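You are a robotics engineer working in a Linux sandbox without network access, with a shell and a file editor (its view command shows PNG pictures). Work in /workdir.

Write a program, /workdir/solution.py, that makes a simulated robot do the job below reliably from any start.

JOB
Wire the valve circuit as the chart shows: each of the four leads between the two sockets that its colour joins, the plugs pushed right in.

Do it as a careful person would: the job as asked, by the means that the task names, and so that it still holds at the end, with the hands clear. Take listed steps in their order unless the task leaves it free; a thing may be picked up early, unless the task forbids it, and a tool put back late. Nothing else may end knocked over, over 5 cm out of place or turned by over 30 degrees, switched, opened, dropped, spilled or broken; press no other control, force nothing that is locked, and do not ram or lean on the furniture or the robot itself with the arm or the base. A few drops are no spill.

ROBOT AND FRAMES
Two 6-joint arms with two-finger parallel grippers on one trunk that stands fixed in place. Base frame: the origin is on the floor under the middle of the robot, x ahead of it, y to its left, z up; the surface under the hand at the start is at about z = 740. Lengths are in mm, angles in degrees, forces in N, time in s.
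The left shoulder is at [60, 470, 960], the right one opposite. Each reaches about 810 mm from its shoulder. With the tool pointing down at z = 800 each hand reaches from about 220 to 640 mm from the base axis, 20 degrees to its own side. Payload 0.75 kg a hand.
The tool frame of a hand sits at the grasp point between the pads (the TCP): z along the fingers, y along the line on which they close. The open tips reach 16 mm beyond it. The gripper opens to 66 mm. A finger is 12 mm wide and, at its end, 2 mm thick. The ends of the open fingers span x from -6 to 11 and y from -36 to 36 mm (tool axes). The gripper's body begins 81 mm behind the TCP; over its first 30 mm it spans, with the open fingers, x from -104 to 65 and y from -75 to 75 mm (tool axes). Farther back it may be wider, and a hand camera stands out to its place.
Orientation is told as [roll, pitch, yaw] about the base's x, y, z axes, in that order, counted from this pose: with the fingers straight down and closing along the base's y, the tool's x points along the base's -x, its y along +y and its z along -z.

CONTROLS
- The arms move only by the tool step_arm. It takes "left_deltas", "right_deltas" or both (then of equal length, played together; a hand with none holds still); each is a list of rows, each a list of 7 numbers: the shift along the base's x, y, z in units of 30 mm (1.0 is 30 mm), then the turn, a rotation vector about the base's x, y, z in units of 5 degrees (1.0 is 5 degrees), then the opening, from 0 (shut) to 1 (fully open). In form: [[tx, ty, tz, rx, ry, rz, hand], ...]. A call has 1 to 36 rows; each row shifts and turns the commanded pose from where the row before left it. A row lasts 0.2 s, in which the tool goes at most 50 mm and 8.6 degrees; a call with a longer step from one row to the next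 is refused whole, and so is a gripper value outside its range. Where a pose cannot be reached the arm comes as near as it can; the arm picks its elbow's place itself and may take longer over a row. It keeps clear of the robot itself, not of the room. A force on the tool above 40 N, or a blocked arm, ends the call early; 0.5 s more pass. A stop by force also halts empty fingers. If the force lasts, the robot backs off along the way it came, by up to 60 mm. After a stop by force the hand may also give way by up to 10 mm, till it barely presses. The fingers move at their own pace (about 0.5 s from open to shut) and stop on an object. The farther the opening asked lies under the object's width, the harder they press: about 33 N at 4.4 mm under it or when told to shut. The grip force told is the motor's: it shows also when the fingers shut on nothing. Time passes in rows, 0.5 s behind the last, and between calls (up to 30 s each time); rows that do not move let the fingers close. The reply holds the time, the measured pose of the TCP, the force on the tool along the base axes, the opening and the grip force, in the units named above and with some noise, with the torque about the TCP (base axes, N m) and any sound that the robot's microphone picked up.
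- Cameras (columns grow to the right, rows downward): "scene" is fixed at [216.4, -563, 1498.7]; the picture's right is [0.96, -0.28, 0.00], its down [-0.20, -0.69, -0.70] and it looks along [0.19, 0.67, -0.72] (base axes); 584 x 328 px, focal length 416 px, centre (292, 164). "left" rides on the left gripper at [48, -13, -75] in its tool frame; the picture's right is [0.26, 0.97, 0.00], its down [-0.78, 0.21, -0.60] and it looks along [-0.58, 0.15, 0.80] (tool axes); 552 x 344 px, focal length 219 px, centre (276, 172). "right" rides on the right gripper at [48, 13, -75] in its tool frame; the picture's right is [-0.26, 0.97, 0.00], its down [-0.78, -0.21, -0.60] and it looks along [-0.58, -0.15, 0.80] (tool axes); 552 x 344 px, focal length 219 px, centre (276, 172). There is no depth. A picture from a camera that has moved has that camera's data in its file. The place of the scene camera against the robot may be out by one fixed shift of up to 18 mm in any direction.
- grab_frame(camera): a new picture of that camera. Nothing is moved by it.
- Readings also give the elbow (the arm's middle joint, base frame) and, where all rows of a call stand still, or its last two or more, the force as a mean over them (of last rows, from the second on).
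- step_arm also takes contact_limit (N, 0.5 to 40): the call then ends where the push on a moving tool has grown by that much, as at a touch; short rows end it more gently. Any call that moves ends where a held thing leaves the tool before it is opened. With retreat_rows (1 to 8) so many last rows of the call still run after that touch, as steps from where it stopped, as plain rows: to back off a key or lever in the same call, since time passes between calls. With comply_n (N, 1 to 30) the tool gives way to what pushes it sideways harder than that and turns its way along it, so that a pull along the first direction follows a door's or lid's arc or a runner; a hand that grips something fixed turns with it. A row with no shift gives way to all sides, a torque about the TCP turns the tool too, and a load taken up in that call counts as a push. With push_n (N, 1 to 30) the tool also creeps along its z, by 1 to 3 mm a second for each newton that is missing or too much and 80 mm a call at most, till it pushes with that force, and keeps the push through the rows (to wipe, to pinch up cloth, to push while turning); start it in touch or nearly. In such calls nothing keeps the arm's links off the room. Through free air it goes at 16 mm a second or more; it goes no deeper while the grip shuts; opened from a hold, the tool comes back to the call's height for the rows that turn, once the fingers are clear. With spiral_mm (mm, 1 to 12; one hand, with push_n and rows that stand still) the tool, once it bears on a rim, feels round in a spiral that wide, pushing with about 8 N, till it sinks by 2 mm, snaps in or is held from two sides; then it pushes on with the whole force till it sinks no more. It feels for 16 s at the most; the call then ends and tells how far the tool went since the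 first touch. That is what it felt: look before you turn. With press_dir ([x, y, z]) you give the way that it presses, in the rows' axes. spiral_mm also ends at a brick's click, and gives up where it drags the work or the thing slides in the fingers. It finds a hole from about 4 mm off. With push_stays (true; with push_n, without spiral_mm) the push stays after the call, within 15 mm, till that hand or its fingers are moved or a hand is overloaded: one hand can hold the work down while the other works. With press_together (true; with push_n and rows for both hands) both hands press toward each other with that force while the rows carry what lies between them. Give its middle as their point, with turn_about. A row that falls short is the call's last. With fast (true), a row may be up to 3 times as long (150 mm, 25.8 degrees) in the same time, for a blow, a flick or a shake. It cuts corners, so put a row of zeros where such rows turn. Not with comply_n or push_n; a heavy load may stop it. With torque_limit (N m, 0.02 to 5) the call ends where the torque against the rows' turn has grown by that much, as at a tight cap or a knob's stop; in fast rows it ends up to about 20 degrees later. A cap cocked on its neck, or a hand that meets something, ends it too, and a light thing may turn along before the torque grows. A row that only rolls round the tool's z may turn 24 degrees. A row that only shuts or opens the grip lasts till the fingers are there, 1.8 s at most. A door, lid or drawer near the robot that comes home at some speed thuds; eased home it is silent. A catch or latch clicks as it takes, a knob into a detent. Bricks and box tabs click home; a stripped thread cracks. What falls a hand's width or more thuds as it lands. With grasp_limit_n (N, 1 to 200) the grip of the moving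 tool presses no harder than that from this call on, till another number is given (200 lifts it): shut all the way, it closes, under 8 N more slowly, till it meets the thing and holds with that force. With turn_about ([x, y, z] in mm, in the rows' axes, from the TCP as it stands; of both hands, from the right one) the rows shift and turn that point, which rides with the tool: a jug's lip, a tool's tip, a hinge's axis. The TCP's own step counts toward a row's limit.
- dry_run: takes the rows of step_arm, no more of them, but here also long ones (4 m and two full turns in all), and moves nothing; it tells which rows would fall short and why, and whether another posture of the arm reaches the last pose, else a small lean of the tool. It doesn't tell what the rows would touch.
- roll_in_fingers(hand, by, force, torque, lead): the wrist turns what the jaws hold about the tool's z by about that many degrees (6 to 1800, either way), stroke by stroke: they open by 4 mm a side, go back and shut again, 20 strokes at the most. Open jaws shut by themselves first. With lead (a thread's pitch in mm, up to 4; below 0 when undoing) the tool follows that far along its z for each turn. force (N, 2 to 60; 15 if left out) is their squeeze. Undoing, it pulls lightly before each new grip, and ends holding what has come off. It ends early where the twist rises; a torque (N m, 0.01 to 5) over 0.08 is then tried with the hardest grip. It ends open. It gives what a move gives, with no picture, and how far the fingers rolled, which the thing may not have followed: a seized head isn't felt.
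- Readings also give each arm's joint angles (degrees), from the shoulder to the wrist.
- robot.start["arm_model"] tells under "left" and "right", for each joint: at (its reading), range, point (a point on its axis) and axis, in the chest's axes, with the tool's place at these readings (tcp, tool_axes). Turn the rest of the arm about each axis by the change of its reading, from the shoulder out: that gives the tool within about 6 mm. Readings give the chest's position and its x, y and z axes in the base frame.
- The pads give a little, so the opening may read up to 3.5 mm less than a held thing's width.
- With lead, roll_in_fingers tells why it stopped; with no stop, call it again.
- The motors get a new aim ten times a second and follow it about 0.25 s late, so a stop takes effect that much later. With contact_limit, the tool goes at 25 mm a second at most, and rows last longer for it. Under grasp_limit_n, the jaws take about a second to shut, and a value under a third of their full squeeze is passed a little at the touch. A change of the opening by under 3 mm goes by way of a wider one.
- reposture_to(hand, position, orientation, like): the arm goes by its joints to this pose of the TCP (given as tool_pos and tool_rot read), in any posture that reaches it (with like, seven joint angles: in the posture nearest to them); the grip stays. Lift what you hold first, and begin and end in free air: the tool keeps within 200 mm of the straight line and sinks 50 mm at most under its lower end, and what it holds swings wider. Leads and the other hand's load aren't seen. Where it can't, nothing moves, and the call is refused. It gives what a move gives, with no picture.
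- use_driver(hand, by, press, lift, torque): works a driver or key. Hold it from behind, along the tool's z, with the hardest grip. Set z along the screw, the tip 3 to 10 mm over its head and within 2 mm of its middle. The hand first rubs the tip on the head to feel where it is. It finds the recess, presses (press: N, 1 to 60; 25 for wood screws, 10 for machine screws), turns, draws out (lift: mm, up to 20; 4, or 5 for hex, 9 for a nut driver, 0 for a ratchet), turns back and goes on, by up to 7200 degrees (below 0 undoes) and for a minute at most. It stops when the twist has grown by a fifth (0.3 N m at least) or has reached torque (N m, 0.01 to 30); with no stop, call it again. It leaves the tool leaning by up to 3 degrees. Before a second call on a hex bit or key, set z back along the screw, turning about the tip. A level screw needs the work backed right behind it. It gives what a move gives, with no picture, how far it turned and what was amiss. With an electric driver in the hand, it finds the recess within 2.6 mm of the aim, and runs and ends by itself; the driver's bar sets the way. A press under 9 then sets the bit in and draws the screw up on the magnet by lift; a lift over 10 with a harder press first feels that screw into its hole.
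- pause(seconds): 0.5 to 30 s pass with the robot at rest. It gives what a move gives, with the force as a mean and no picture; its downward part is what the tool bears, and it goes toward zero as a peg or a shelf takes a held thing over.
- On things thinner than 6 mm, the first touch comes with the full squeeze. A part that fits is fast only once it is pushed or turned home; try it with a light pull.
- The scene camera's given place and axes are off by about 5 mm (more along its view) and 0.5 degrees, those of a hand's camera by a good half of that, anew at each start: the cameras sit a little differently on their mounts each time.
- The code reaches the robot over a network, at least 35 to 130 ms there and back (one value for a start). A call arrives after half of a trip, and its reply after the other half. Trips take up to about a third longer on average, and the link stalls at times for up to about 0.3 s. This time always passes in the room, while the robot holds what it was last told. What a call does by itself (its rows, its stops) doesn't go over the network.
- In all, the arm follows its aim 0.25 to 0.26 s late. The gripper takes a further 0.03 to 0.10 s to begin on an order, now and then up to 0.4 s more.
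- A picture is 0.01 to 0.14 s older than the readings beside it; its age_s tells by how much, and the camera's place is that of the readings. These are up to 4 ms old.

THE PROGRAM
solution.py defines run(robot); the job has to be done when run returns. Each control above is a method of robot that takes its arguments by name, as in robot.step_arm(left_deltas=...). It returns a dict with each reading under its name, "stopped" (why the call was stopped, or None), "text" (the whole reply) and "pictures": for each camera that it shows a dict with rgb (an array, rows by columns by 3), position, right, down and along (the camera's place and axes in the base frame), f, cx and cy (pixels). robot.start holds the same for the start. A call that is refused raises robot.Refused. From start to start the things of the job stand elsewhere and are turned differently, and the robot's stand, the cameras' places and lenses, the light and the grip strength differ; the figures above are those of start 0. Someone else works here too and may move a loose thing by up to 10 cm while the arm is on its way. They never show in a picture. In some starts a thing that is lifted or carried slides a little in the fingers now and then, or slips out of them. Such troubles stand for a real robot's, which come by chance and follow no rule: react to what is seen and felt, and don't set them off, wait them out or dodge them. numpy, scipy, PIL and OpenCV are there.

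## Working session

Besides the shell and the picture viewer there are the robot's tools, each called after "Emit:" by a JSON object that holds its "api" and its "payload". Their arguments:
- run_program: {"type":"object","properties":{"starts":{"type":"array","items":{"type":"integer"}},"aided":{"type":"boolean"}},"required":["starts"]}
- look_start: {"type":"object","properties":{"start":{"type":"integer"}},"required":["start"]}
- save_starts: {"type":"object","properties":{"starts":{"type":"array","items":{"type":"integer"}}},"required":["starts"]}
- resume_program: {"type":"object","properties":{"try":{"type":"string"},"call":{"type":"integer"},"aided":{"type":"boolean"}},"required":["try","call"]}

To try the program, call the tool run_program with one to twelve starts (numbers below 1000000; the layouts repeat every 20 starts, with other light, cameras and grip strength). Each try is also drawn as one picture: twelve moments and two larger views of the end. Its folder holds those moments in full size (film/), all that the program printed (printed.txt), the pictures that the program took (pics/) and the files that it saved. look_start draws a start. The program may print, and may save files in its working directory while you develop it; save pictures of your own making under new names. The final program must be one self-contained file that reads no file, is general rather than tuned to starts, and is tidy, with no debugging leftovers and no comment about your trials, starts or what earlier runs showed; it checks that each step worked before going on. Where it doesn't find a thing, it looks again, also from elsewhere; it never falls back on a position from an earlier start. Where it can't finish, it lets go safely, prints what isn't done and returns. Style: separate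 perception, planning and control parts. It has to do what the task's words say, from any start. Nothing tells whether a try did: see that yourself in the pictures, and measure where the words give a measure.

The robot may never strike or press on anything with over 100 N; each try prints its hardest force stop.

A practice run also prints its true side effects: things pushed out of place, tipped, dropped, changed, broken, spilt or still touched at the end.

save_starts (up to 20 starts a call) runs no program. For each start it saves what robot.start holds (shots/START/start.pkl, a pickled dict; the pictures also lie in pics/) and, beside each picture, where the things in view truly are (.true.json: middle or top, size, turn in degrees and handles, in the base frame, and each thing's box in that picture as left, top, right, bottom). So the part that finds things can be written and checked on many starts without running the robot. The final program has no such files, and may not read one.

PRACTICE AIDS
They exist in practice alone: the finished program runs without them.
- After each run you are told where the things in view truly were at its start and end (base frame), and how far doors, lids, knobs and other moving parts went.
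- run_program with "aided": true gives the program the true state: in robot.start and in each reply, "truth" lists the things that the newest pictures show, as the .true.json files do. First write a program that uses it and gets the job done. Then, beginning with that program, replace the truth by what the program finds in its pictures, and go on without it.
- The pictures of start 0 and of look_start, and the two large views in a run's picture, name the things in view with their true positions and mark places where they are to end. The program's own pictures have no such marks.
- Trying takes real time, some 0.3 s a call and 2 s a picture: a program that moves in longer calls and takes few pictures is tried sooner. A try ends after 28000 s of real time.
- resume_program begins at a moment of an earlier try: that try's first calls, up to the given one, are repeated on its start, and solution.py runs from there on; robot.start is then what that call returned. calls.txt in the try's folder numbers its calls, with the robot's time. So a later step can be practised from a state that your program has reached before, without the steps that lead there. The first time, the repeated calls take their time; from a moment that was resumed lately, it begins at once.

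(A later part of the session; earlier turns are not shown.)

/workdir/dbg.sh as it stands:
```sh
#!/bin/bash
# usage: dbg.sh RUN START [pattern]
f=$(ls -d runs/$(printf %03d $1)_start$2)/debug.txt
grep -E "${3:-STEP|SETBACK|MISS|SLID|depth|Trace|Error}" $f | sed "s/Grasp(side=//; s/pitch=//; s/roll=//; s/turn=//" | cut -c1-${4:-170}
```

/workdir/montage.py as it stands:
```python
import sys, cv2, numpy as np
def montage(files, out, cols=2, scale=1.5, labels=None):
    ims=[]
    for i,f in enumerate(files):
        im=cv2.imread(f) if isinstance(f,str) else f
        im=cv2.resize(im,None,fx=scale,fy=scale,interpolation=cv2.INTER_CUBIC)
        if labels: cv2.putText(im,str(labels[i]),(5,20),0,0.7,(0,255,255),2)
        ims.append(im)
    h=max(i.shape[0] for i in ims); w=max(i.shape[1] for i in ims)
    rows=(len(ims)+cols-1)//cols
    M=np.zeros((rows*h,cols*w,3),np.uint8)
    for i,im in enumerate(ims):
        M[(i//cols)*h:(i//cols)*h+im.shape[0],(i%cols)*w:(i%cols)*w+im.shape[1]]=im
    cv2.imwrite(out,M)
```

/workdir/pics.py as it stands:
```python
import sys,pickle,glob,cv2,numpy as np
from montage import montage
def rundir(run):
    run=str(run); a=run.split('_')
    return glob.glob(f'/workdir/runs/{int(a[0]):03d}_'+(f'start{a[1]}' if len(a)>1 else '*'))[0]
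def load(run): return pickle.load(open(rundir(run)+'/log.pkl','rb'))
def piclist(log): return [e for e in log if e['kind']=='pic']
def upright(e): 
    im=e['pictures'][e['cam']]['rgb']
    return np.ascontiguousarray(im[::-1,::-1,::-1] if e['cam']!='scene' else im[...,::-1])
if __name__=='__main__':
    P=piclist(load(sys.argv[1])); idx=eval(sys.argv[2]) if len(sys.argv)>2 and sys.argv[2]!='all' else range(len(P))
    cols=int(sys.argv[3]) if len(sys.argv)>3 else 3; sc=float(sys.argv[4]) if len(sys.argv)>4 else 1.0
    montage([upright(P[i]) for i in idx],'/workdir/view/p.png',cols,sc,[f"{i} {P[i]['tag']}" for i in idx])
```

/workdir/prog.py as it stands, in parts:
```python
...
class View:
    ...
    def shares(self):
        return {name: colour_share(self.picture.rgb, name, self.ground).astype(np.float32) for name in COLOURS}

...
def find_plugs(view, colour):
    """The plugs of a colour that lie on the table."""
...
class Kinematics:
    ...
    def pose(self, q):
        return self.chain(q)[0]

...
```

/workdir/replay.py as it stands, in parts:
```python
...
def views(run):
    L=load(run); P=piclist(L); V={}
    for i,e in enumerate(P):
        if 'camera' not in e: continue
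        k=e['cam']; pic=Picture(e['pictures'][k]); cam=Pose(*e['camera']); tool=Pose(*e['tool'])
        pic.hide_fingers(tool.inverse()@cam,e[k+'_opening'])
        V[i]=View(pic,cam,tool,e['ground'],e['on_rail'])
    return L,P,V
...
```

```bash
cd /workdir && ./dbg.sh 18 7 "." 260 | awk -F'[][ ]' '$2>=316 && $2<=332' ; python3 pics.py 18_7 "[84,85,86,87,88,89]" 3 1
```

```text
[316 p84 t421] press 16 [16.8 -0.1  1.3]
[320 p85 t426] look right (72 False [-0.2  0.5 -0.6  0.1  0.   0. ] [0.3 0.5 0.5])
[320 p85 t426] seen ()
[320 p85 t426] depth 7 blue 16.96
[320 p85 t426] STEP black [-41.2 309.4] 51 'left', -20.0, 0.0, 0.0) 4 2.20 None
[323 p86 t432] look left None
[323 p86 t432] seen ()
[325 p87 t435] look left None
[325 p87 t435] seen ((black [-143.  215.] 64 0.63) (black [-132.  195.] 86 0.47))
[325 p87 t435] STEP black [-132.1  195.3] 86 'left', -20.0, 0.0, 0.0) 4 2.20 None
[327 p88 t438] look left None
[327 p88 t438] seen ((black [-143.  215.] 64 0.53))
[329 p89 t442] look left None
[329 p89 t442] seen ((black [-143.  215.] 64 0.65) (black [-132.  196.] 86 0.48))
[329 p89 t442] STEP black [-132.   195.5] 86 'left', -20.0, 0.0, 0.0) 4 2.20 None
[331 p90 t446] look left None
[331 p90 t446] seen ((black [-143.  215.] 63 0.54))
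```

View /workdir/view/p.png

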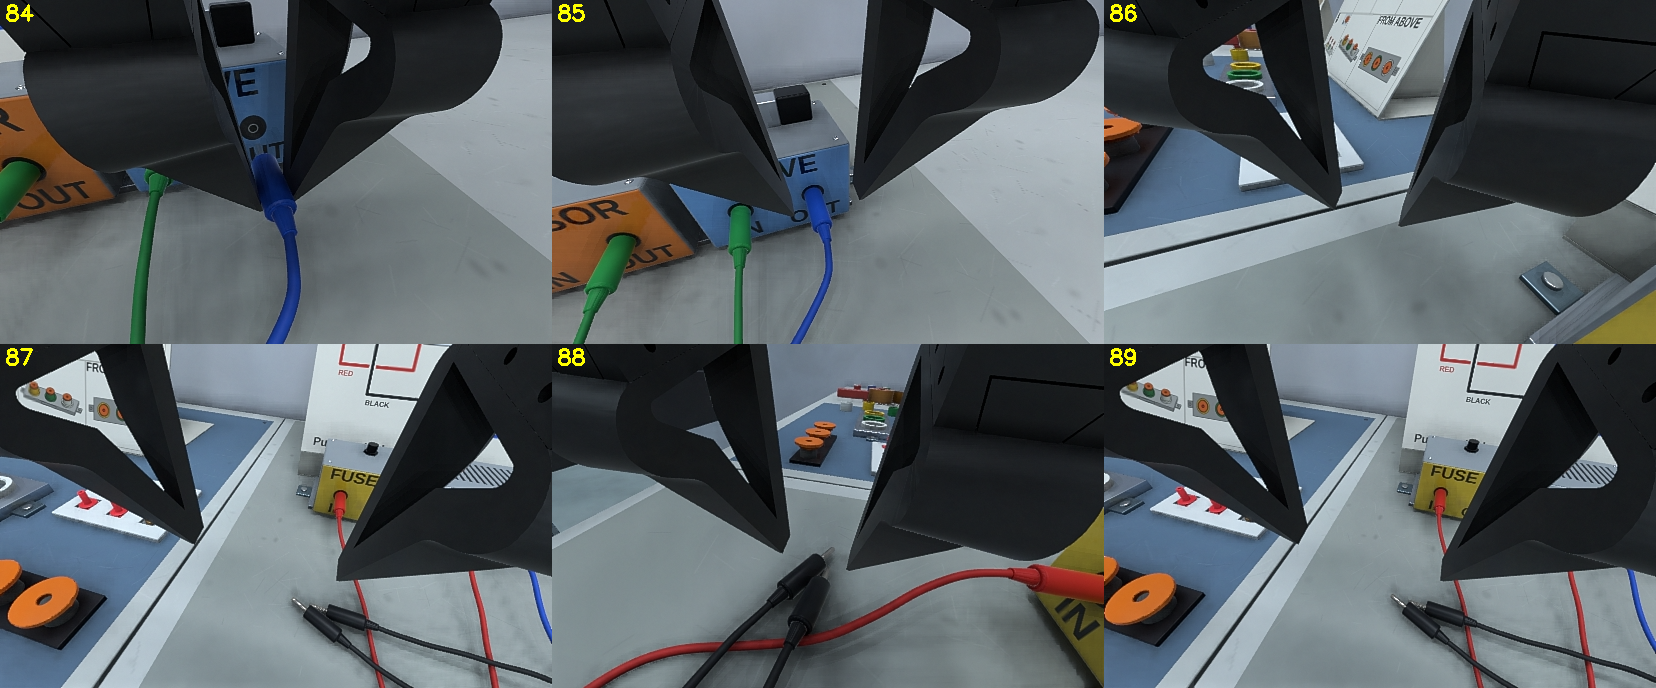

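```bash
cd /workdir && ls runs/018_start7 runs/018_start7/film | head -50; python3 pics.py 18_7 "[3,5,8,12,14,19,24,31,37,41,47,67,71,72,78,79]" 4 0.8
```

```text
runs/018_start7:
calls.txt
debug.txt
film
film.png
log.pkl
pics
printed.txt
solution.py

runs/018_start7/film:
00_0s.png
01_24s.png
02_60s.png
03_85s.png
04_122s.png
05_153s.png
06_221s.png
07_275s.png
08_381s.png
09_472s.png
10_619s.png
11_687s.png
```

View /workdir/view/p.png

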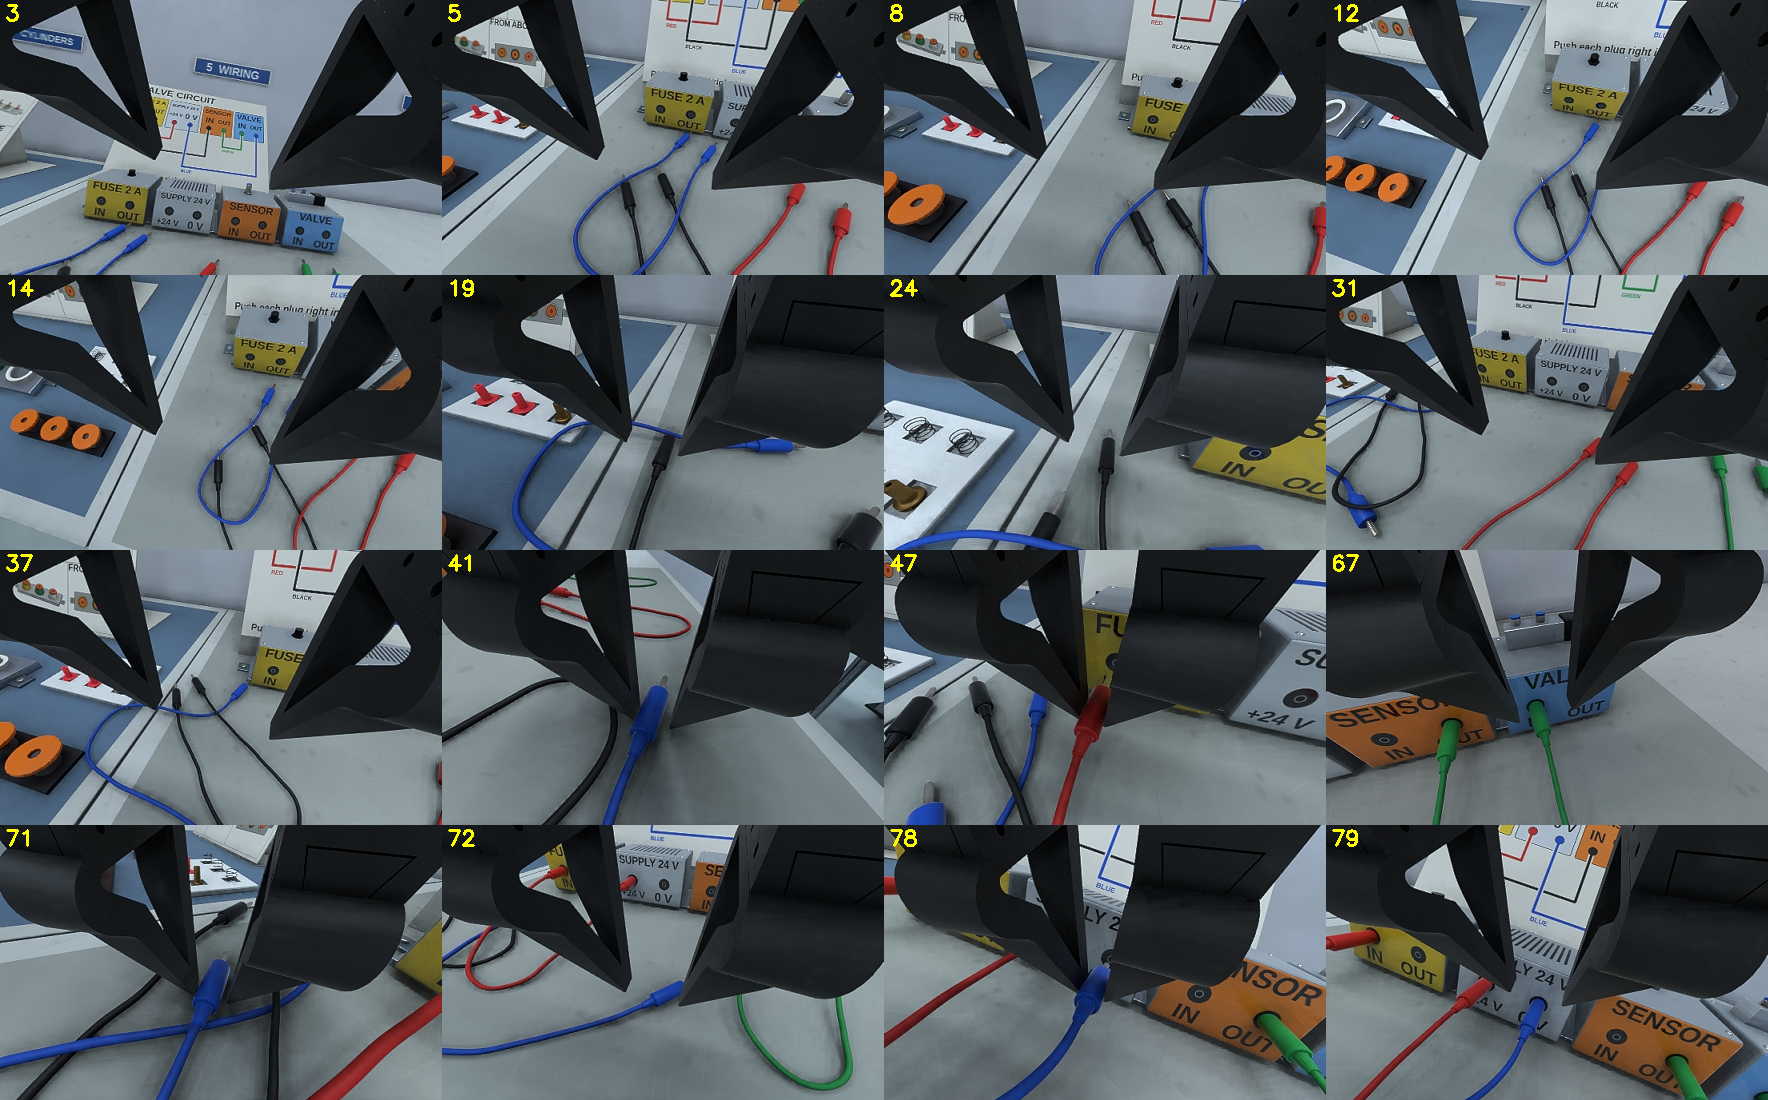

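```bash
cd /workdir && cat src/d_plug.py; cat replay.py
```

```text
def colour_share(rgb, colour, ground):
    """How surely each pixel has a lead's colour, from 0 to 1; ground is the table's colour."""
    r, g, b = np.moveaxis((rgb + 6.0) / (ground + 6.0), -1, 0)
    if colour == "red":
        lead = np.log(r / g) - np.maximum(np.log(g / b) - 0.25, 0.0) * 1.6
        return np.clip(lead / 0.9, 0, 1)
    if colour == "green":
        return np.clip(np.log(g / np.maximum(r, b)) / 0.55, 0, 1)
    if colour == "blue":
        return np.clip((np.log(b / np.maximum(r, g)) - 0.3) / 0.55, 0, 1)
    top, low = np.maximum(np.maximum(r, g), b), np.minimum(np.minimum(r, g), b)
    return np.clip((0.7 - top) / 0.36, 0, 1) * np.clip((0.26 - top + low) / 0.12, 0, 1)


@dataclass
class View:
    """A picture with what is needed to measure in it."""
    picture: Picture
    camera: Pose
    tool: Pose
    ground: np.ndarray    # the table's colour
    on_rail: bool         # whether the camera's pose comes from the rail in this very picture

    @cached_property
    def shares(self):
        return {name: colour_share(self.picture.rgb, name, self.ground).astype(np.float32) for name in COLOURS}

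    def shows(self, points):
        ahead = (points - self.camera.p) @ self.camera.R[:, 2] > 1
        return bool(np.all(ahead & self.picture.shows(self.picture.project(self.camera, points))))

    def sample(self, points, image):
        """An image's values where the points show; 0 where they are hidden."""
        pixels = self.picture.project(self.camera, points)
        return self.picture.sample(pixels, image) * self.picture.shows(pixels)


def hull_of(picture, camera, points):
    return cv2.convexHull(picture.project(camera, points).astype(np.float32))


def outline_of(picture, camera, pose, parts):
    """Points on the joint outline of convex parts, in the parts' own frame, and their normals in the picture."""
    hulls = [hull_of(picture, camera, pose(part)) for part in parts]
    points, normals = [], []
    for part, own in zip(parts, hulls):
        pixels = picture.project(camera, pose(part))
        order = cv2.convexHull(pixels.astype(np.float32), returnPoints=False).ravel()
        for a, b in zip(order, np.roll(order, -1)):
            edge = pixels[b] - pixels[a]
            count = int(np.clip(round(np.linalg.norm(edge) / 1.5), 1, 60))
            for share in (np.arange(count) + 0.5) / count:
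                pixel = tuple(pixels[a] + share * edge)
                if all(hull is own or cv2.pointPolygonTest(hull, pixel, True) < -1.5 for hull in hulls):
                    points.append(part[a] + share * (part[b] - part[a]))
                    normals.append([edge[1], -edge[0]])
    return np.array(points).reshape(-1, 3), unit(np.array(normals).reshape(-1, 2))


@dataclass
class Fit:
    pose: Pose
    covariance: np.ndarray
    points: np.ndarray    # where the outline was found, in the thing's own frame
    share: float          # of the outline that was found


def fit_outline(picture, camera, outline, accept, prior, spread, reach):
    """Pose of a thing from the edges near outline(pose), or None."""
    pose, blur = prior, 0.0
    weight = np.linalg.inv(block_diag(spread, 0.25 ** 2))
    for widest in (reach, 0.5 * reach + 0.75, 2.0, 1.5):
        points, normals = outline(pose)
        if len(points) < 12:
            return None
        pixels = picture.project(camera, pose(points))
        offsets, found = find_edges(picture, pixels, normals, widest, accept)
        if found.sum() < 12:
            return None
        points, normals = points[found], normals[found]
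        edges = pixels[found] + normals * offsets[found, None]
        for _ in range(4):
            miss = ((edges - picture.project(camera, pose(points))) * normals).sum(axis=1) - blur
            trust = 1 / (1 + (miss / (0.45 * widest)) ** 2) ** 2 / 0.6 ** 2
            jacobian = -np.einsum("ni,nij->nj", normals, picture.pose_jacobian(camera, pose(points), pose.p))
            jacobian = np.column_stack([jacobian, np.ones(len(points))])
            covariance = np.linalg.inv(weight + jacobian.T * trust @ jacobian)
            step = covariance @ (jacobian.T @ (trust * miss) + weight @ np.r_[pose.step_to(prior), -blur])
            pose, blur = pose.moved(step[:6]), blur + step[6]
    good = np.abs(miss) < 0.9
    fit = Fit(pose, covariance[:6, :6], points[good], good.sum() / len(found))
    fit.debug = (edges, miss, blur, points, normals)
    return fit


def fit_fingers(picture, mount, opening):
    """The camera's pose in the tool's frame from the outline of the open fingers, or None."""
    def outline(pose):
        ends = [finger[:2].reshape(-1, 3) for finger in finger_sections(opening)]
        points, normals = outline_of(picture, mount, pose, ends)
        return points[points[:, 2] > -22], normals[points[:, 2] > -22]

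    def accept(inner, outer):
        return inner.max(axis=2) < np.minimum(100, 0.7 * outer.max(axis=2))

    fit = fit_outline(picture, mount, outline, accept, IDENTITY,
                      np.diag([3.0] * 3 + [0.05] * 3) ** 2, 18.0)
    return fit.pose.inverse() @ mount if fit is not None and fit.share > 0.6 else None


def fit_plug(view, colour, prior, spread, reach, front=np.inf):
    """A plug's pose near the prior from its outline, as far forward as front; or None."""
    picture, camera, ground = view.picture, view.camera, view.ground

    def outline(pose):
        points, normals = outline_of(picture, camera, pose, [plug_rings(PLUG_BODY), plug_rings(PLUG_SLEEVE)])
        used = (points[:, 0] > -24) & (points[:, 0] < front)
        return points[used], normals[used]

    def accept(inner, outer):
        clear = (colour_share(outer, colour, ground) < 0.45) & ((outer / ground).max(axis=-1) > 0.45)
        return clear & (colour_share(inner, colour, ground) > 0.55)

    return fit_outline(picture, camera, outline, accept, prior, spread, reach)


def plug_likeness(picture, camera, own, foreign, centres, axes):
    """How well plugs lying at the centres along the axes explain the colour masks: 1 at best."""
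    across = unit(np.cross(axes, centres - camera.p))
    sight = np.abs((unit(centres - camera.p) * axes).sum(axis=1))
    overhang = PLUG_RADIUS * sight / np.sqrt(1.001 - sight ** 2)

    def share(places, wanted, beyond=0.0):
        x, y = np.array(places, float).T
        x = x + beyond * overhang[:, None]
        pixels = picture.project(camera, centres[:, None] + x[..., None] * axes[:, None] + y[:, None] * across[:, None])
        value = picture.sample(pixels, own)
        known = picture.shows(pixels) * (1 - picture.sample(pixels, foreign) * wanted)
        return (((value if wanted else 1 - value) * known).sum(axis=1) + 0.5 * (1 - known).sum(axis=1)) / len(places)

    body = share(list(itertools.product(range(-12, 13, 4), (-3.8, 0, 3.8))), True)
    sleeve = share([(-19, 0), (-22, 0), (-25, 0), (-29, 0)], True, -0.5)
    beside = share(list(itertools.product(range(-12, 13, 6), (-10, 10))), False)
    ahead = share(list(itertools.product((19.5, 23, 27), (-3.5, 0, 3.5))), False, 1.0)
    behind = share(list(itertools.product((-20, -24, -28), (-6.5, 6.5))), False, -1.0)
    return 1 - 1.6 * (1 - body) - 0.4 * (1 - sleeve) - 0.7 * (1 - beside) - 0.5 * (1 - ahead) - 0.35 * (1 - behind)


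LYING_SPREAD = np.diag([8.0, 8.0, 0.8, 1.5, 1.5, 15.0]) ** 2


@dataclass(eq=False)
class Plug:
    """A plug that lies on the table."""
    colour: str
    pose: Pose
    likeness: float

    @property
    def y(self):
        return self.pose.p[1]

    def distance(self, other):
        return np.linalg.norm(self.pose.p - other.pose.p)


def on_bench(points):
    """Whether places on the table lie before or beside the modules."""
    x, y = points[..., 0], np.abs(points[..., 1])
    return (x > -350) & (y < 390) & (x < np.select([y < MODULE_Y[0] + FACE_HALF_WIDTH, y < 285], [-6, 45], 110))


def table_colour(picture, camera):
    """The table's colour in this picture, or None."""
    x, y = np.meshgrid(np.linspace(-300, -20, 40), np.linspace(-340, 340, 70))
    points = np.stack([x, y, np.full_like(x, TABLE_Z)], axis=-1)
    pixels = picture.project(camera, points)
    colours = picture.sample(pixels)[picture.shows(pixels) & ((points - camera.p) @ camera.R[:, 2] > 1)]
    return np.median(colours, axis=0) if len(colours) >= 20 else None


def find_plugs(view, colour):
    """The plugs of a colour that lie on the table."""
    picture, camera = view.picture, view.camera
    own = view.shares[colour]
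    foreign = np.max([share for name, share in view.shares.items() if name != colour], axis=0)
    depth = cv2.distanceTransform(((own > 0.5) & (picture.hidden == 0)).astype(np.uint8), cv2.DIST_L2, 5)
    places = picture.on_level(camera, np.argwhere(depth > 2)[:, ::-1].astype(float), LYING_Z)
    thickness = depth[depth > 2] * ((places - camera.p) @ camera.R[:, 2]) / picture.f
    cores = places[(thickness > 4.0) & (thickness < 14.0) & on_bench(places)]
    cells = np.unique(np.round(cores[:, :2] / 2.0), axis=0)
    cells = np.unique((cells[:, None] + np.array([[0, 0], [2, 0], [-2, 0], [0, 2], [0, -2]])).reshape(-1, 2), axis=0)
    if not len(cells):
        return []
    centres = np.column_stack([2.0 * cells, np.full(len(cells), LYING_Z)])[:20000]
    yaws = np.arange(0.0, 360.0, 10.0)
    likeness = np.array([plug_likeness(picture, camera, own, foreign, centres,
                                       np.tile(rotation([0, 0, yaw])[:, 0], (len(centres), 1))) for yaw in yaws])
    best, best_yaw = likeness.max(axis=0), yaws[likeness.argmax(axis=0)]
    plugs = []
    while best.max() > 0.3 and len(plugs) < 4:
        k = best.argmax()
        guess = lying_plug(*centres[k, :2], best_yaw[k])
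        fit = fit_plug(view, colour, guess, LYING_SPREAD, 3.0 * picture.f / np.linalg.norm(guess.p - camera.p) + 1.0)
        if fit is not None and fit.share > 0.35 and on_bench(fit.pose.p):
            score = plug_likeness(picture, camera, own, foreign, fit.pose.p[None], fit.pose.R[None, :, 0])[0]
            if score > 0.3 and all(np.linalg.norm(fit.pose.p - plug.pose.p) > 10 for plug in plugs):
                plugs.append(Plug(colour, fit.pose, score))
        local = guess.inverse()(centres)
        best[(np.abs(local[:, 0]) < 26) & (np.abs(local[:, 1]) < 10)] = 0
    return plugs


def refit_plug(view, colour, pose, spread):
    """A lying plug's pose near an earlier one, or None."""
    fit = fit_plug(view, colour, pose, spread, 5.0)
    return fit.pose if fit is not None and fit.share > 0.3 else None


def fit_held_plug(view, colour, held):
    """The plug's pose in the tool's frame, near an earlier one, or None. It can only slide between the pads."""
    axes = block_diag(view.tool.R, view.tool.R)
    spread = axes @ np.diag([4.0, 0.4, 1.5, 0.3, 6.0, 0.5]) ** 2 @ axes.T
    fit = fit_plug(view, colour, view.tool @ held, spread, 7.0)
    if fit is not None: debug('held', held.step_to(view.tool.inverse() @ fit.pose), round(fit.share, 2))
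    return view.tool.inverse() @ fit.pose if fit is not None and fit.share > 0.2 else None


def plug_depth(view, colour, socket):
    """How deep the pin of a plug of this colour is in the socket; None if no such plug shows there."""
    spread = np.diag([6.0, 0.7, 0.4, 0.3, 1.5, 1.5]) ** 2
    front = 5.0 if colour == "black" else np.inf    # a black plug's front merges with the socket
    fits = [fit_plug(view, colour, plug_in_socket(socket, depth), spread, 4.0, front) for depth in (PIN_LENGTH, 11.0, 6.0)]
    depths = [(fit.share, fit.pose(PIN_TIP)[0]) for fit in fits
              if fit is not None and fit.share > 0.35 and (np.abs(fit.points[:, 0]) > 14).sum() >= 7]
    return max((pair for pair in depths if pair[1] < PIN_LENGTH + 2.5), default=(0.0, None))[1]


# How much red, green and blue a line of each colour takes from the paper.
INKS = unit(np.array([[0.45, 1.0, 1.0], [1.0, 1.0, 1.0], [1.0, 0.9, 0.45], [1.0, 0.7, 0.95]]))


def chart_face(view):
    """The chart that leans behind the modules, seen square on at about a pixel a mm, with its paper at 1; NaN where hidden."""
    y, up = np.meshgrid(np.arange(380.0, -380.0, -1.0), np.arange(350.0, 110.0, -1.0))
    lean = np.radians(25.0)
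    pixels = view.picture.project(view.camera, np.stack([110 + up * np.sin(lean), y, TABLE_Z + up * np.cos(lean)], axis=-1))
    face = view.picture.sample(pixels)
    palest = face.min(axis=2)
    paper = np.maximum(np.median(face[palest >= np.percentile(palest, 92)], axis=0), 1.0)
    return np.where(view.picture.shows(pixels)[..., None], face / paper, np.nan)


def chart_dots(face):
    """The dots from which a line runs down over the paper: (contrast, column, row, box colour, line colour)."""
    smooth = cv2.GaussianBlur(face, (5, 5), 2.0)
    around = np.array([np.roll(smooth, shift, (0, 1)) for shift in ((0, 13), (0, -13), (9, 9), (9, -9), (11, 0))])
    contrast = np.linalg.norm(around - smooth, axis=3).min(axis=0) - np.linalg.norm(around[0] - around[1], axis=2)
    peaks = (contrast > 0.33) & (contrast == ndimage.maximum_filter(np.nan_to_num(contrast), 21))
    for row, column in np.argwhere(peaks[:-45, 20:-20]) + [0, 20]:
        below = face[row + 28:row + 42, column - 15:column + 16].mean(axis=0)
        paper = np.median(below, axis=0)
        ink = 1 - below[9 + below[9:22].sum(axis=1).argmin()] / np.maximum(paper, 0.01)
        if np.abs(paper - 1).max() < 0.13 and np.linalg.norm(ink) > 0.25:
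            yield contrast[row, column], column, row, around[:2, row, column].mean(axis=0), COLOURS[np.argmax(INKS @ ink)]


def read_chart(view, module_hues):
    """The (socket, colour) pairs that the chart shows: two dots side by side in a box of a module's colour."""
    dots = sorted(chart_dots(chart_face(view)), key=lambda dot: dot[1])
    pairs = []
    for module in range(len(MODULE_Y)):
        own = [dot for dot in dots for distances in [np.linalg.norm(module_hues - unit(dot[3]), axis=1)]
               if distances.argmin() == module and distances.min() < 0.14]
        couples = [(left[0] + right[0], left[4], right[4]) for left, right in itertools.combinations(own, 2)
                   if 30 < right[1] - left[1] < 62 and abs(right[2] - left[2]) < 8]
        if couples:
            pairs += zip((2 * module, 2 * module + 1), max(couples)[1:])
    return pairs
from pics import *
import prog
from prog import *
np.set_printoptions(precision=1,suppress=True,linewidth=220)
def views(run):
    L=load(run); P=piclist(L); V={}
    for i,e in enumerate(P):
        if 'camera' not in e: continue
        k=e['cam']; pic=Picture(e['pictures'][k]); cam=Pose(*e['camera']); tool=Pose(*e['tool'])
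        pic.hide_fingers(tool.inverse()@cam,e[k+'_opening'])
        V[i]=View(pic,cam,tool,e['ground'],e['on_rail'])
    return L,P,V
def flat_chart(v):
    y, up = np.meshgrid(np.arange(380.0, -380.0, -1.0), np.arange(350.0, 110.0, -1.0))
    lean = np.radians(25.0)
    plane = np.stack([110 + up * np.sin(lean), y, TABLE_Z + up * np.cos(lean)], axis=-1)
    return v.picture.sample(v.picture.project(v.camera, plane))
```

```bash
cd /workdir && for s in 24 9 15; do echo "== $s"; ./dbg.sh 18 $s "STEP|SETBACK|MISS|PULL|CROSS|pinch|ORDER|Trace" 150; done
```

```text
== 24
[14 p5 t22] ORDER (red green blue black)
[16 p6 t24] STEP blue [-125.3   70.1] 18 'left', -12.0, 0.0, 0.0) None 0.90 ([-140.  302.] 0)
[34 p11 t49] STEP blue [-98.2  10.4] -20 'left', -12.0, 0.0, 0.0) None 1.90 ([-80. 262.] 25)
[51 p15 t73] STEP red [-126.1  -45.6] -12 'left', -20.0, 0.0, 0.0) 0 1.10 None
[53 p16 t77] STEP red [-137.6  -37.6] -49 'left', -20.0, 0.0, 0.0) 0 0.30 None
[78 p22 t109] STEP red [-176.6  -57.5] -82 'left', -20.0, 0.0, 0.0) 2 0.30 None
[80 p23 t112] STEP red [-164.1  -28.6] -85 'left', -12.0, 0.0, 0.0) 2 0.30 None
[107 p29 t148] STEP green [-161.  -189.9] 30 'right', -12.0, 0.0, 0.0) 5 0.20 None
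[134 p35 t185] STEP green [-135.8 -230. ] 29 'right', -12.0, 0.0, 0.0) 6 0.00 None
[136 p36 t188] STEP green [-122.5 -238. ] -42 'right', -12.0, 0.0, 0.0) 6 0.00 None
[165 p43 t227] STEP blue [-78.5 263.9] 36 'left', -12.0, 0.0, 0.0) 7 1.00 ([-160.  -10.] 0)
[181 p47 t249] STEP blue [-139.8  303.5] 56 'left', -20.0, 0.0, 0.0) 3 0.70 None
[208 p53 t285] STEP blue [-142.7  -12.9] -32 'right', -12.0, 0.0, 0.0) 7 0.50 None
[236 p59 t324] STEP black [ -7.3 276.5] 29 'left', -20.0, -10.0, 0.0) 4 3.20 None
[265 p65 t366] STEP black [-30.3 316.9] 30 'left', -12.0, 0.0, 0.0) 1 0.00 None
[269 p67 t372] STEP black [-52.4 272.1] 62 'left', -20.0, 0.0, 0.0) 1 0.30 None
== 9
[14 p5 t24] ORDER (red green blue black)
[16 p6 t26] STEP black [-88.8 228.8] -4 'left', -12.0, 0.0, 0.0) None 1.80 ([-90. 326.] 0)
[35 p11 t52] STEP blue [-53.3 143.9] 35 'left', -12.0, -10.0, 0.0) None 1.70 ([-30. 302.] 0)
[53 p16 t76] STEP blue [-27.3 105.4] 35 'left', -12.0, -18.0, 0.0) None 4.50 ([-140.  262.] 0)
[57 p18 t82] STEP blue [-31.1 122.1] -29 'left', -20.0, 0.0, 0.0) None 1.70 ([-140.  262.] 0)
[77 p23 t114] STEP red [-98.1 -21.1] 20 'right', -12.0, 0.0, 0.0) 0 1.20 ([-180.  134.] 25)
[93 p27 t135] STEP red [-176.6  137.2] 42 'left', -12.0, 0.0, 0.0) 0 0.00 None
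[119 p33 t172] STEP red [-81.3 -66. ] -13 'right', -20.0, 0.0, 0.0) 2 1.20 None
[122 p34 t180] STEP red [-86.2 -58. ] -56 'right', -20.0, 0.0, 0.0) 2 1.20 None
[140 p39 t202] MISS
[156 p41 t223] STEP green [ -39.8 -186.1] 6 'right', -12.0, 0.0, 0.0) 5 0.00 None
[181 p47 t256] STEP green [ -34.  -234.5] -16 'right', -12.0, 0.0, 0.0) 6 0.00 None
[209 p54 t293] STEP blue [-124.9  263. ] 30 'left', -12.0, 0.0, 0.0) 7 2.60 ([-120.  142.] 25)
[225 p58 t314] STEP blue [-112.3  139.3] 4 'right', -20.0, 10.0, 0.0) 3 1.50 None
[254 p65 t359] STEP blue [-74.1 300.9] 7 'left', -12.0, 0.0, 0.0) 7 1.00 ([-140.  142.] 25)
[258 p67 t365] STEP blue [-89.9 307.7] 39 'left', -12.0, 0.0, 0.0) 7 1.00 ([-140.  142.] 25)
[274 p71 t387] STEP blue [-140.1  146.2] 32 'right', -20.0, 0.0, 0.0) 7 0.50 None
[304 p78 t432] STEP black [-91.2 274.9] -16 'left', -12.0, 0.0, 0.0) 4 3.70 ([-120.  134.] 25)
[320 p82 t454] STEP black [-115.6  133.4] -6 'right', -20.0, 10.0, 0.0) 4 1.40 None
[346 p88 t492] STEP black [-90.5 326.8] 11 'left', -12.0, 0.0, 0.0) 1 0.40 None
[351 p90 t501] STEP black [-148.   218.6] 87 'left', -12.0, 0.0, 0.0) 1 0.40 None
== 15
[14 p5 t23] ORDER (red green blue black)
[16 p6 t25] STEP blue [-96.2 147.7] 24 'left', -12.0, 0.0, 0.0) None 0.70 ([-100.  278.] 0)
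[34 p11 t49] STEP blue [-70.1 103.9] -25 'left', -12.0, 0.0, 0.0) None 1.50 ([-60. 262.] 0)
[51 p15 t72] STEP red [-51.2   6.3] -25 'left', -28.0, 0.0, 0.0) 0 2.30 None
[78 p21 t105] STEP red [-87.5 -39.4] -28 'right', -20.0, 0.0, 0.0) 2 2.40 None
[81 p22 t113] STEP red [-88.5 -36.6] -53 'right', -20.0, 0.0, 0.0) 2 2.50 None
[108 p28 t147] STEP green [ -29.9 -239.5] -21 'right', -12.0, 0.0, 0.0) 5 0.00 None
[133 p34 t180] STEP green [ -46.5 -282.7] -31 'right', -12.0, 0.0, 0.0) 6 0.00 None
[161 p41 t217] STEP blue [-57.3 263.3] 12 'left', -20.0, 0.0, 0.0) 7 1.70 ([-180.  -10.] -25)
[177 p45 t239] STEP blue [-94.4 283. ] 6 'left', -20.0, 0.0, 0.0) 3 1.70 None
[179 p46 t243] STEP blue [-98.2 279. ] 40 'left', -20.0, 0.0, 0.0) 3 1.70 None
[204 p52 t275] STEP blue [-177.4  -12.1] -54 'right', -12.0, 0.0, 0.0) 7 0.00 None
[207 p53 t284] STEP blue [-172.2  -40.1] -58 'right', -12.0, 0.0, 0.0) 7 0.00 None
[235 p60 t320] STEP black [-20.4 277.7] 156 'left', 12.0, 18.0, 0.0) 4 10.30 ([-190.   78.] 0)
[239 p62 t332] STEP black [ -5.7 271.4] -37 'left', -20.0, 0.0, 0.0) 4 4.00 ([-180.   -2.] -25)
[245 p65 t340] STEP black [ -9.4 271.6] -36 'left', -20.0, 0.0, 0.0) 4 4.00 ([-180.   -2.] -25)
[251 p68 t349] STEP black [ -8.9 271. ] -36 'left', -20.0, 0.0, 0.0) 4 3.90 ([-180.   -2.] -25)
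[257 p71 t358] STEP black [ -8.5 271.6] -36 'left', -20.0, 0.0, 0.0) 4 4.00 ([-180.   -2.] -25)
[263 p74 t367] STEP black [ -9.4 271.6] -36 'left', -20.0, 0.0, 0.0) 4 3.90 ([-180.   -2.] -25)
[269 p77 t375] STEP black [ -8.6 270.9] -37 'left', -20.0, 0.0, 0.0) 4 3.90 ([-180.   -2.] -25)
[275 p80 t384] STEP black [ -8.9 271.1] -36 'left', -20.0, 0.0, 0.0) 4 3.90 ([-180.   -2.] -25)
[281 p83 t392] STEP black [ -8.8 270.8] -36 'left', -20.0, 0.0, 0.0) 4 3.90 ([-180.   -2.] -25)
[287 p86 t401] STEP black [ -8.6 271.1] -36 'left', -20.0, 0.0, 0.0) 4 3.90 ([-180.   -2.] -25)
[293 p89 t410] STEP black [ -8.6 270.7] -36 'left', -20.0, 0.0, 0.0) 4 3.90 ([-180.   -2.] -25)
[299 p92 t418] STEP black [ -8.8 270.8] -36 'left', -20.0, 0.0, 0.0) 4 4.00 ([-180.   -2.] -25)
[305 p95 t426] STEP black [ -8.5 270.8] -37 'left', -20.0, 0.0, 0.0) 4 3.90 ([-180.   -2.] -25)
[311 p98 t435] STEP black [ -8.2 271. ] -36 'left', -20.0, 0.0, 0.0) 4 3.90 ([-180.   -2.] -25)
[317 p101 t443] STEP black [ -8.7 270.8] -37 'left', -20.0, 0.0, 0.0) 4 3.70 ([-190.  -10.] -25)
[323 p104 t451] STEP black [ -8.4 270.7] -36 'left', -20.0, 0.0, 0.0) 4 3.90 ([-180.   -2.] -25)
[329 p107 t460] STEP black [ -8.8 270.7] -37 'left', -20.0, 0.0, 0.0) 4 3.90 ([-180.   -2.] -25)
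[333 p109 t466] STEP black [-15.1 277. ] 144 'left', 12.0, 10.0, 0.0) 4 8.50 ([-190.   78.] 0)
[337 p111 t477] STEP black [ -7.1 272.8] -37 'left', -20.0, 0.0, 0.0) 4 3.90 ([-180.   -2.] -25)
[343 p114 t485] STEP black [ -8.4 271.1] -36 'left', -20.0, 0.0, 0.0) 4 3.90 ([-180.   -2.] -25)
[349 p117 t494] STEP black [ -8.7 270.6] -36 'left', -20.0, 0.0, 0.0) 4 3.90 ([-180.   -2.] -25)
[355 p120 t502] STEP black [ -8.7 270.8] -36 'left', -20.0, 0.0, 0.0) 4 3.90 ([-180.   -2.] -25)
[361 p123 t510] STEP black [ -8.6 270.8] -36 'left', -20.0, 0.0, 0.0) 4 3.90 ([-180.   -2.] -25)
[367 p126 t519] STEP black [ -9.1 271.2] -36 'left', -20.0, 0.0, 0.0) 4 3.90 ([-180.   -2.] -25)
[373 p129 t527] STEP black [ -8.7 270.8] -36 'left', -20.0, 0.0, 0.0) 4 3.90 ([-180.   -2.] -25)
[379 p132 t535] STEP black [ -8.6 270.7] -36 'left', -20.0, 0.0, 0.0) 4 3.90 ([-180.   -2.] -25)
[385 p135 t544] STEP black [ -8.3 270.8] -36 'left', -20.0, 0.0, 0.0) 4 3.90 ([-180.   -2.] -25)
[405 p141 t573] STEP black [-24.2 272.6] 32 'left', -12.0, -10.0, 0.0) 1 0.90 None
[430 p147 t604] STEP black [-176.1   -8.4] -72 'right', -12.0, 0.0, 0.0) 4 0.20 None
```

```bash
cd /workdir && ./dbg.sh 18 15 "." 200 | awk -F'[][ ]' '($2>=233 && $2<=252) || ($2>=383 && $2<=407)' | grep -v look ; python3 pics.py 18_15 "[5,14,44,60,61,62,63,64,65,136,137,141]" 4 0.8
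```

```text
[235 p60 t320] seen ()
[235 p60 t320] STEP black [-20.4 277.7] 156 'left', 12.0, 18.0, 0.0) 4 10.30 ([-190.   78.] 0)
[237 p61 t326] seen ((black [ -6. 271.] -37 0.39) (black [ 21. 311.] -37 0.47))
[239 p62 t332] seen ()
[239 p62 t332] STEP black [ -5.7 271.4] -37 'left', -20.0, 0.0, 0.0) 4 4.00 ([-180.   -2.] -25)
[241 p63 t335] seen ((black [ 20. 310.] -36 0.70))
[243 p64 t338] seen ((black [ 18. 310.] -36 0.93) (black [ -9. 272.] -36 0.80))
[245 p65 t340] seen ()
[245 p65 t340] STEP black [ -9.4 271.6] -36 'left', -20.0, 0.0, 0.0) 4 4.00 ([-180.   -2.] -25)
[247 p66 t344] seen ((black [ 19. 310.] -36 0.69))
[249 p67 t346] seen ((black [ 19. 309.] -37 0.93) (black [ -9. 271.] -36 0.80))
[251 p68 t349] seen ()
[251 p68 t349] STEP black [ -8.9 271. ] -36 'left', -20.0, 0.0, 0.0) 4 3.90 ([-180.   -2.] -25)
[383 p134 t541] seen ((black [ 20. 309.] -36 0.93) (black [ -8. 271.] -36 0.82))
[385 p135 t544] seen ()
[385 p135 t544] STEP black [ -8.3 270.8] -36 'left', -20.0, 0.0, 0.0) 4 3.90 ([-180.   -2.] -25)
[387 p136 t547] seen ((black [ 19. 310.] -36 0.67) (black [ -8. 272.] -37 0.44))
[392 p138 t552] tips -1.29 [ 0.4  0.2 -1.2 -0.  -0.4  0.1]
[393 p138 t554] shut 11.80
[401 p139 t567] seen ()
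[403 p140 t570] seen ((black [-24. 273.] 32 0.97))
[405 p141 t573] seen ((black [-176.   -8.] -72 0.82))
[405 p141 t573] STEP black [-24.2 272.6] 32 'left', -12.0, -10.0, 0.0) 1 0.90 None
[407 p142 t576] seen ((black [-24. 272.] 32 0.90))
```

View /workdir/view/p.png

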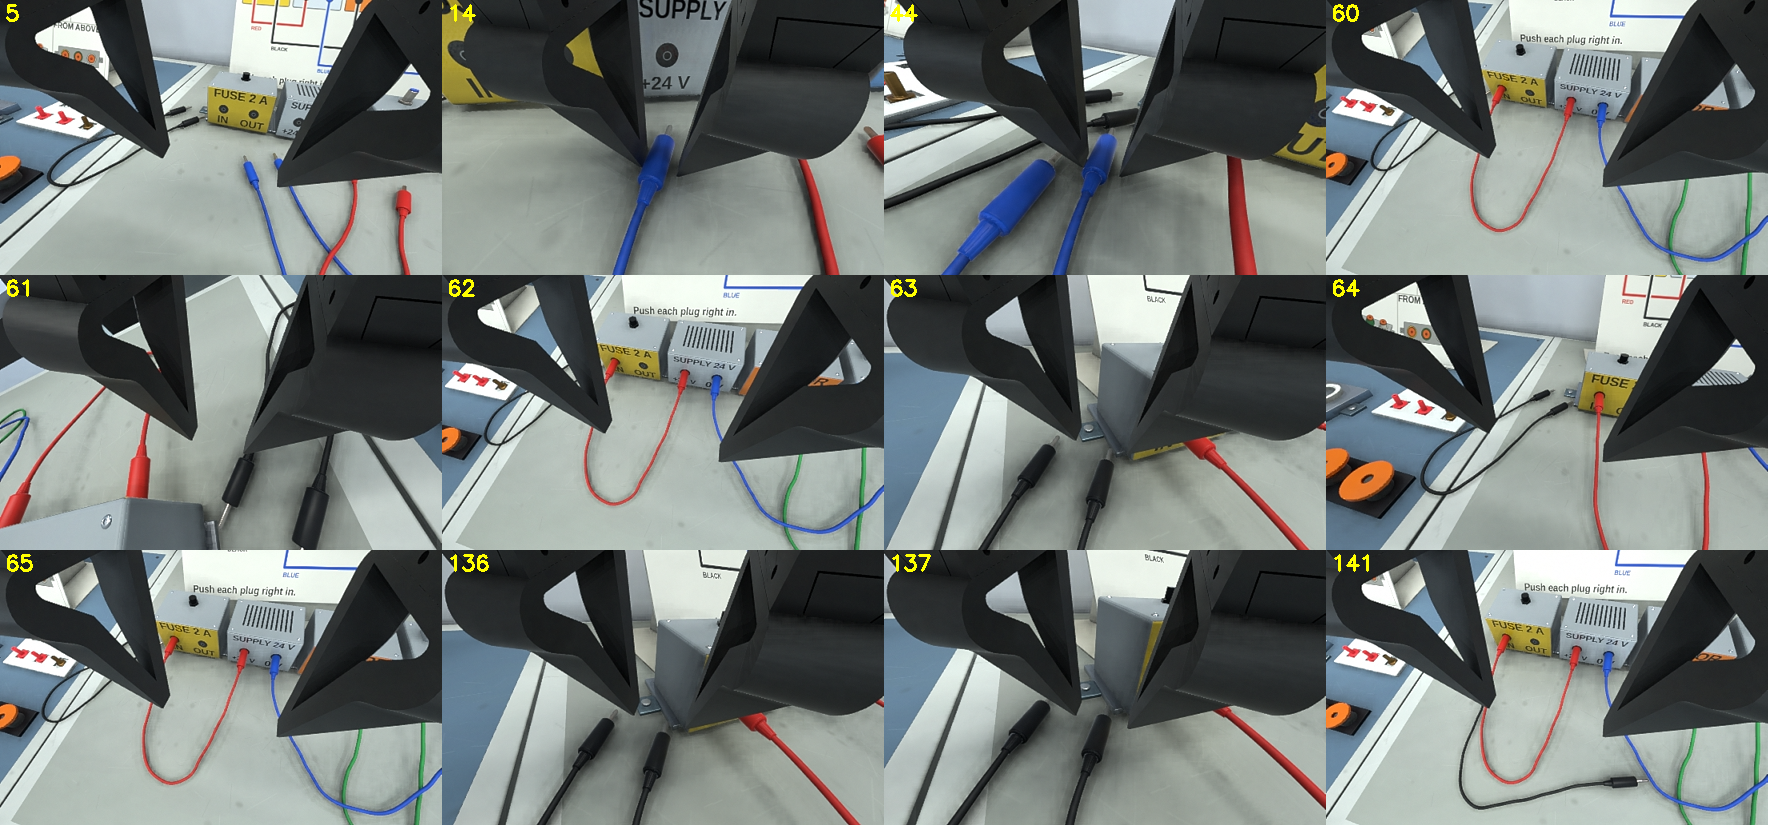

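```bash
cd /workdir && cat > t_black.py <<'EOF'
import sys
from replay import *
import cv2
ims=[]
for run,idx in (("18_15",63),("18_15",61),("18_7",88),("18_7",87),("18_15",138),("18_15",5)):
    L,P,V=views(run); v=V[idx]
    print(run,idx,'ground',v.ground,[(p.pose.p[:2],round(p.pose.heading),round(p.likeness,2)) for p in find_plugs(v,'black')])
    s=(v.shares['black']*255).astype(np.uint8)
    ims.append(np.hstack([v.picture.rgb.astype(np.uint8)[...,::-1],np.dstack([s]*3)]))
cv2.imwrite('view/p.png',np.hstack([np.vstack(ims[:3]),np.vstack(ims[3:])])[::1,::1])
EOF
python3 t_black.py; cat src/c_vis.py | head -90
```

```text
18_15 63 ground [163.9 170.1 161.3] [(array([ 19.9, 309.9]), -36, np.float32(0.7))]
18_15 61 ground [178.9 189.7 182.5] [(array([ -5.7, 271.4]), -37, np.float32(0.39)), (array([ 20.9, 310.6]), -37, np.float32(0.47))]
18_7 88 ground [123.8 136.9 140. ] [(array([-143.2,  214.7]), 64, np.float32(0.53))]
18_7 87 ground [146.  159.1 163.7] [(array([-143.3,  215.1]), 64, np.float32(0.63)), (array([-132.1,  195.3]), 86, np.float32(0.47))]
18_15 138 ground [137.1 143.5 136.3] []
18_15 5 ground [175.6 184.9 178.3] [(array([ 19.7, 308.4]), -37, np.float32(0.84)), (array([ -8.2, 270.3]), -36, np.float32(0.84))]

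# ======================================================================================
# Perception
# ======================================================================================

class Picture:
    """One camera picture. Pixel coordinates are array indices (column, row)."""

    def __init__(self, data):
        self.rgb = data["rgb"].astype(np.float32)
        self.f = data["f"]
        self.centre = np.array([data["cx"], data["cy"]]) - 0.5
        axes = np.column_stack([data["right"], data["down"], data["along"]])
        self.read_pose = Pose(Rotation.from_matrix(axes).as_matrix(), np.array(data["position"], float))
        self.hidden = np.zeros(self.rgb.shape[:2], np.float32)

    def project(self, camera, points):
        local = (points - camera.p) @ camera.R
        return self.f * local[..., :2] / np.maximum(local[..., 2:], 1.0) + self.centre

    def on_level(self, camera, pixels, z):
        """Where the pixels' rays meet the level z."""
        rays = np.concatenate([(pixels - self.centre) / self.f, np.ones_like(pixels[..., :1])], axis=-1) @ camera.R.T
        return camera.p + rays * ((z - camera.p[2]) / np.minimum(rays[..., 2:], -1e-3))

    def pose_jacobian(self, camera, points, pivot=None):
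        """Change of the points' pixels, (n, 2, 6), as the camera shifts and turns about the pivot or itself."""
        offset = points - (camera.p if pivot is None else pivot)
        local = (points - camera.p) @ camera.R
        depth = np.maximum(local[:, 2], 1.0)
        lens = np.zeros((len(points), 2, 3))
        lens[:, 0, 0] = lens[:, 1, 1] = 1.0
        lens[:, :, 2] = -local[:, :2] / depth[:, None]
        by_point = lens @ camera.R.T * (self.f / depth)[:, None, None]
        return np.concatenate([-by_point, np.radians(np.cross(by_point, offset[:, None]))], axis=2)

    def sample(self, pixels, image=None, outside=0.0):
        image = self.rgb if image is None else image
        flat = np.clip(pixels, -1e4, 1e4).astype(np.float32).reshape(-1, pixels.shape[-2], 2)
        values = cv2.remap(image, flat, None, cv2.INTER_LINEAR, borderValue=(outside,) * 3)
        return values.reshape(pixels.shape[:-1] + image.shape[2:])

    def hide_fingers(self, mount, opening):
        """Mark the dark pixels where the fingers should be; mount is the camera in the tool's frame."""
        shape = np.zeros(self.hidden.shape, np.uint8)
        for finger in finger_sections(opening):
            for near, far in zip(finger, finger[1:]):
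                cv2.fillConvexPoly(shape, np.round(hull_of(self, mount, np.vstack([near, far]))).astype(np.int32), 1)
        shape = cv2.dilate(shape, np.ones((5, 5)))
        dark = (self.rgb.max(axis=2) < 95) & (np.ptp(self.rgb, axis=2) < 30)
        self.hidden = cv2.morphologyEx(shape * dark, cv2.MORPH_OPEN, np.ones((5, 5))).astype(np.float32)

    def shows(self, pixels):
        """Which pixels lie in the picture and not behind the hand's own fingers."""
        return self.sample(pixels, self.hidden, outside=1.0) < 0.01


def find_edges(picture, pixels, normals, reach, accept):
    """Along each normal, the offset of the strongest edge whose two sides pass accept(inner, outer)."""
    half = int(np.ceil(2 * reach)) + 1
    offsets = 0.5 * np.arange(-half - 5, half + 6)
    line = pixels[:, None] + normals[:, None] * offsets[:, None]
    colours = ndimage.gaussian_filter1d(picture.sample(line), 0.8, axis=1)
    shown = picture.shows(line)
    slope = np.linalg.norm(colours[:, 6:-4] - colours[:, 4:-6], axis=2)
    usable = accept(colours[:, :-10], colours[:, 10:]) & shown[:, :-10] & shown[:, 10:]
    peak = (slope[:, 1:-1] >= slope[:, :-2]) & (slope[:, 1:-1] > slope[:, 2:]) & usable[:, 1:-1]
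    middle = offsets[6:-6]
    score = np.where(peak, slope[:, 1:-1] * np.exp(-0.7 * (middle / reach) ** 2), 0.0)
    best, rows = score.argmax(axis=1), np.arange(len(pixels))
    before, at, after = (slope[rows, best + k] for k in range(3))
    shift = 0.25 * (after - before) / np.maximum(2 * at - before - after, 1e-6)
    return middle[best] + np.clip(shift, -0.25, 0.25), score[rows, best] > 3.0


def outward_normals(pixels, along, outward):
    """Unit normals of an outline in the picture, from neighbours along it and just outside it."""
    tangent = unit(along - pixels)
    normals = np.column_stack([tangent[:, 1], -tangent[:, 0]])
    return normals * np.sign(((outward - pixels) * normals).sum(axis=1))[:, None]


def face_grid(y, z):
    yy, zz = np.meshgrid(y, z)
    return np.stack([np.zeros_like(yy), yy, zz], axis=-1)


SPOT_NOISE = 1.2    # pixels
```

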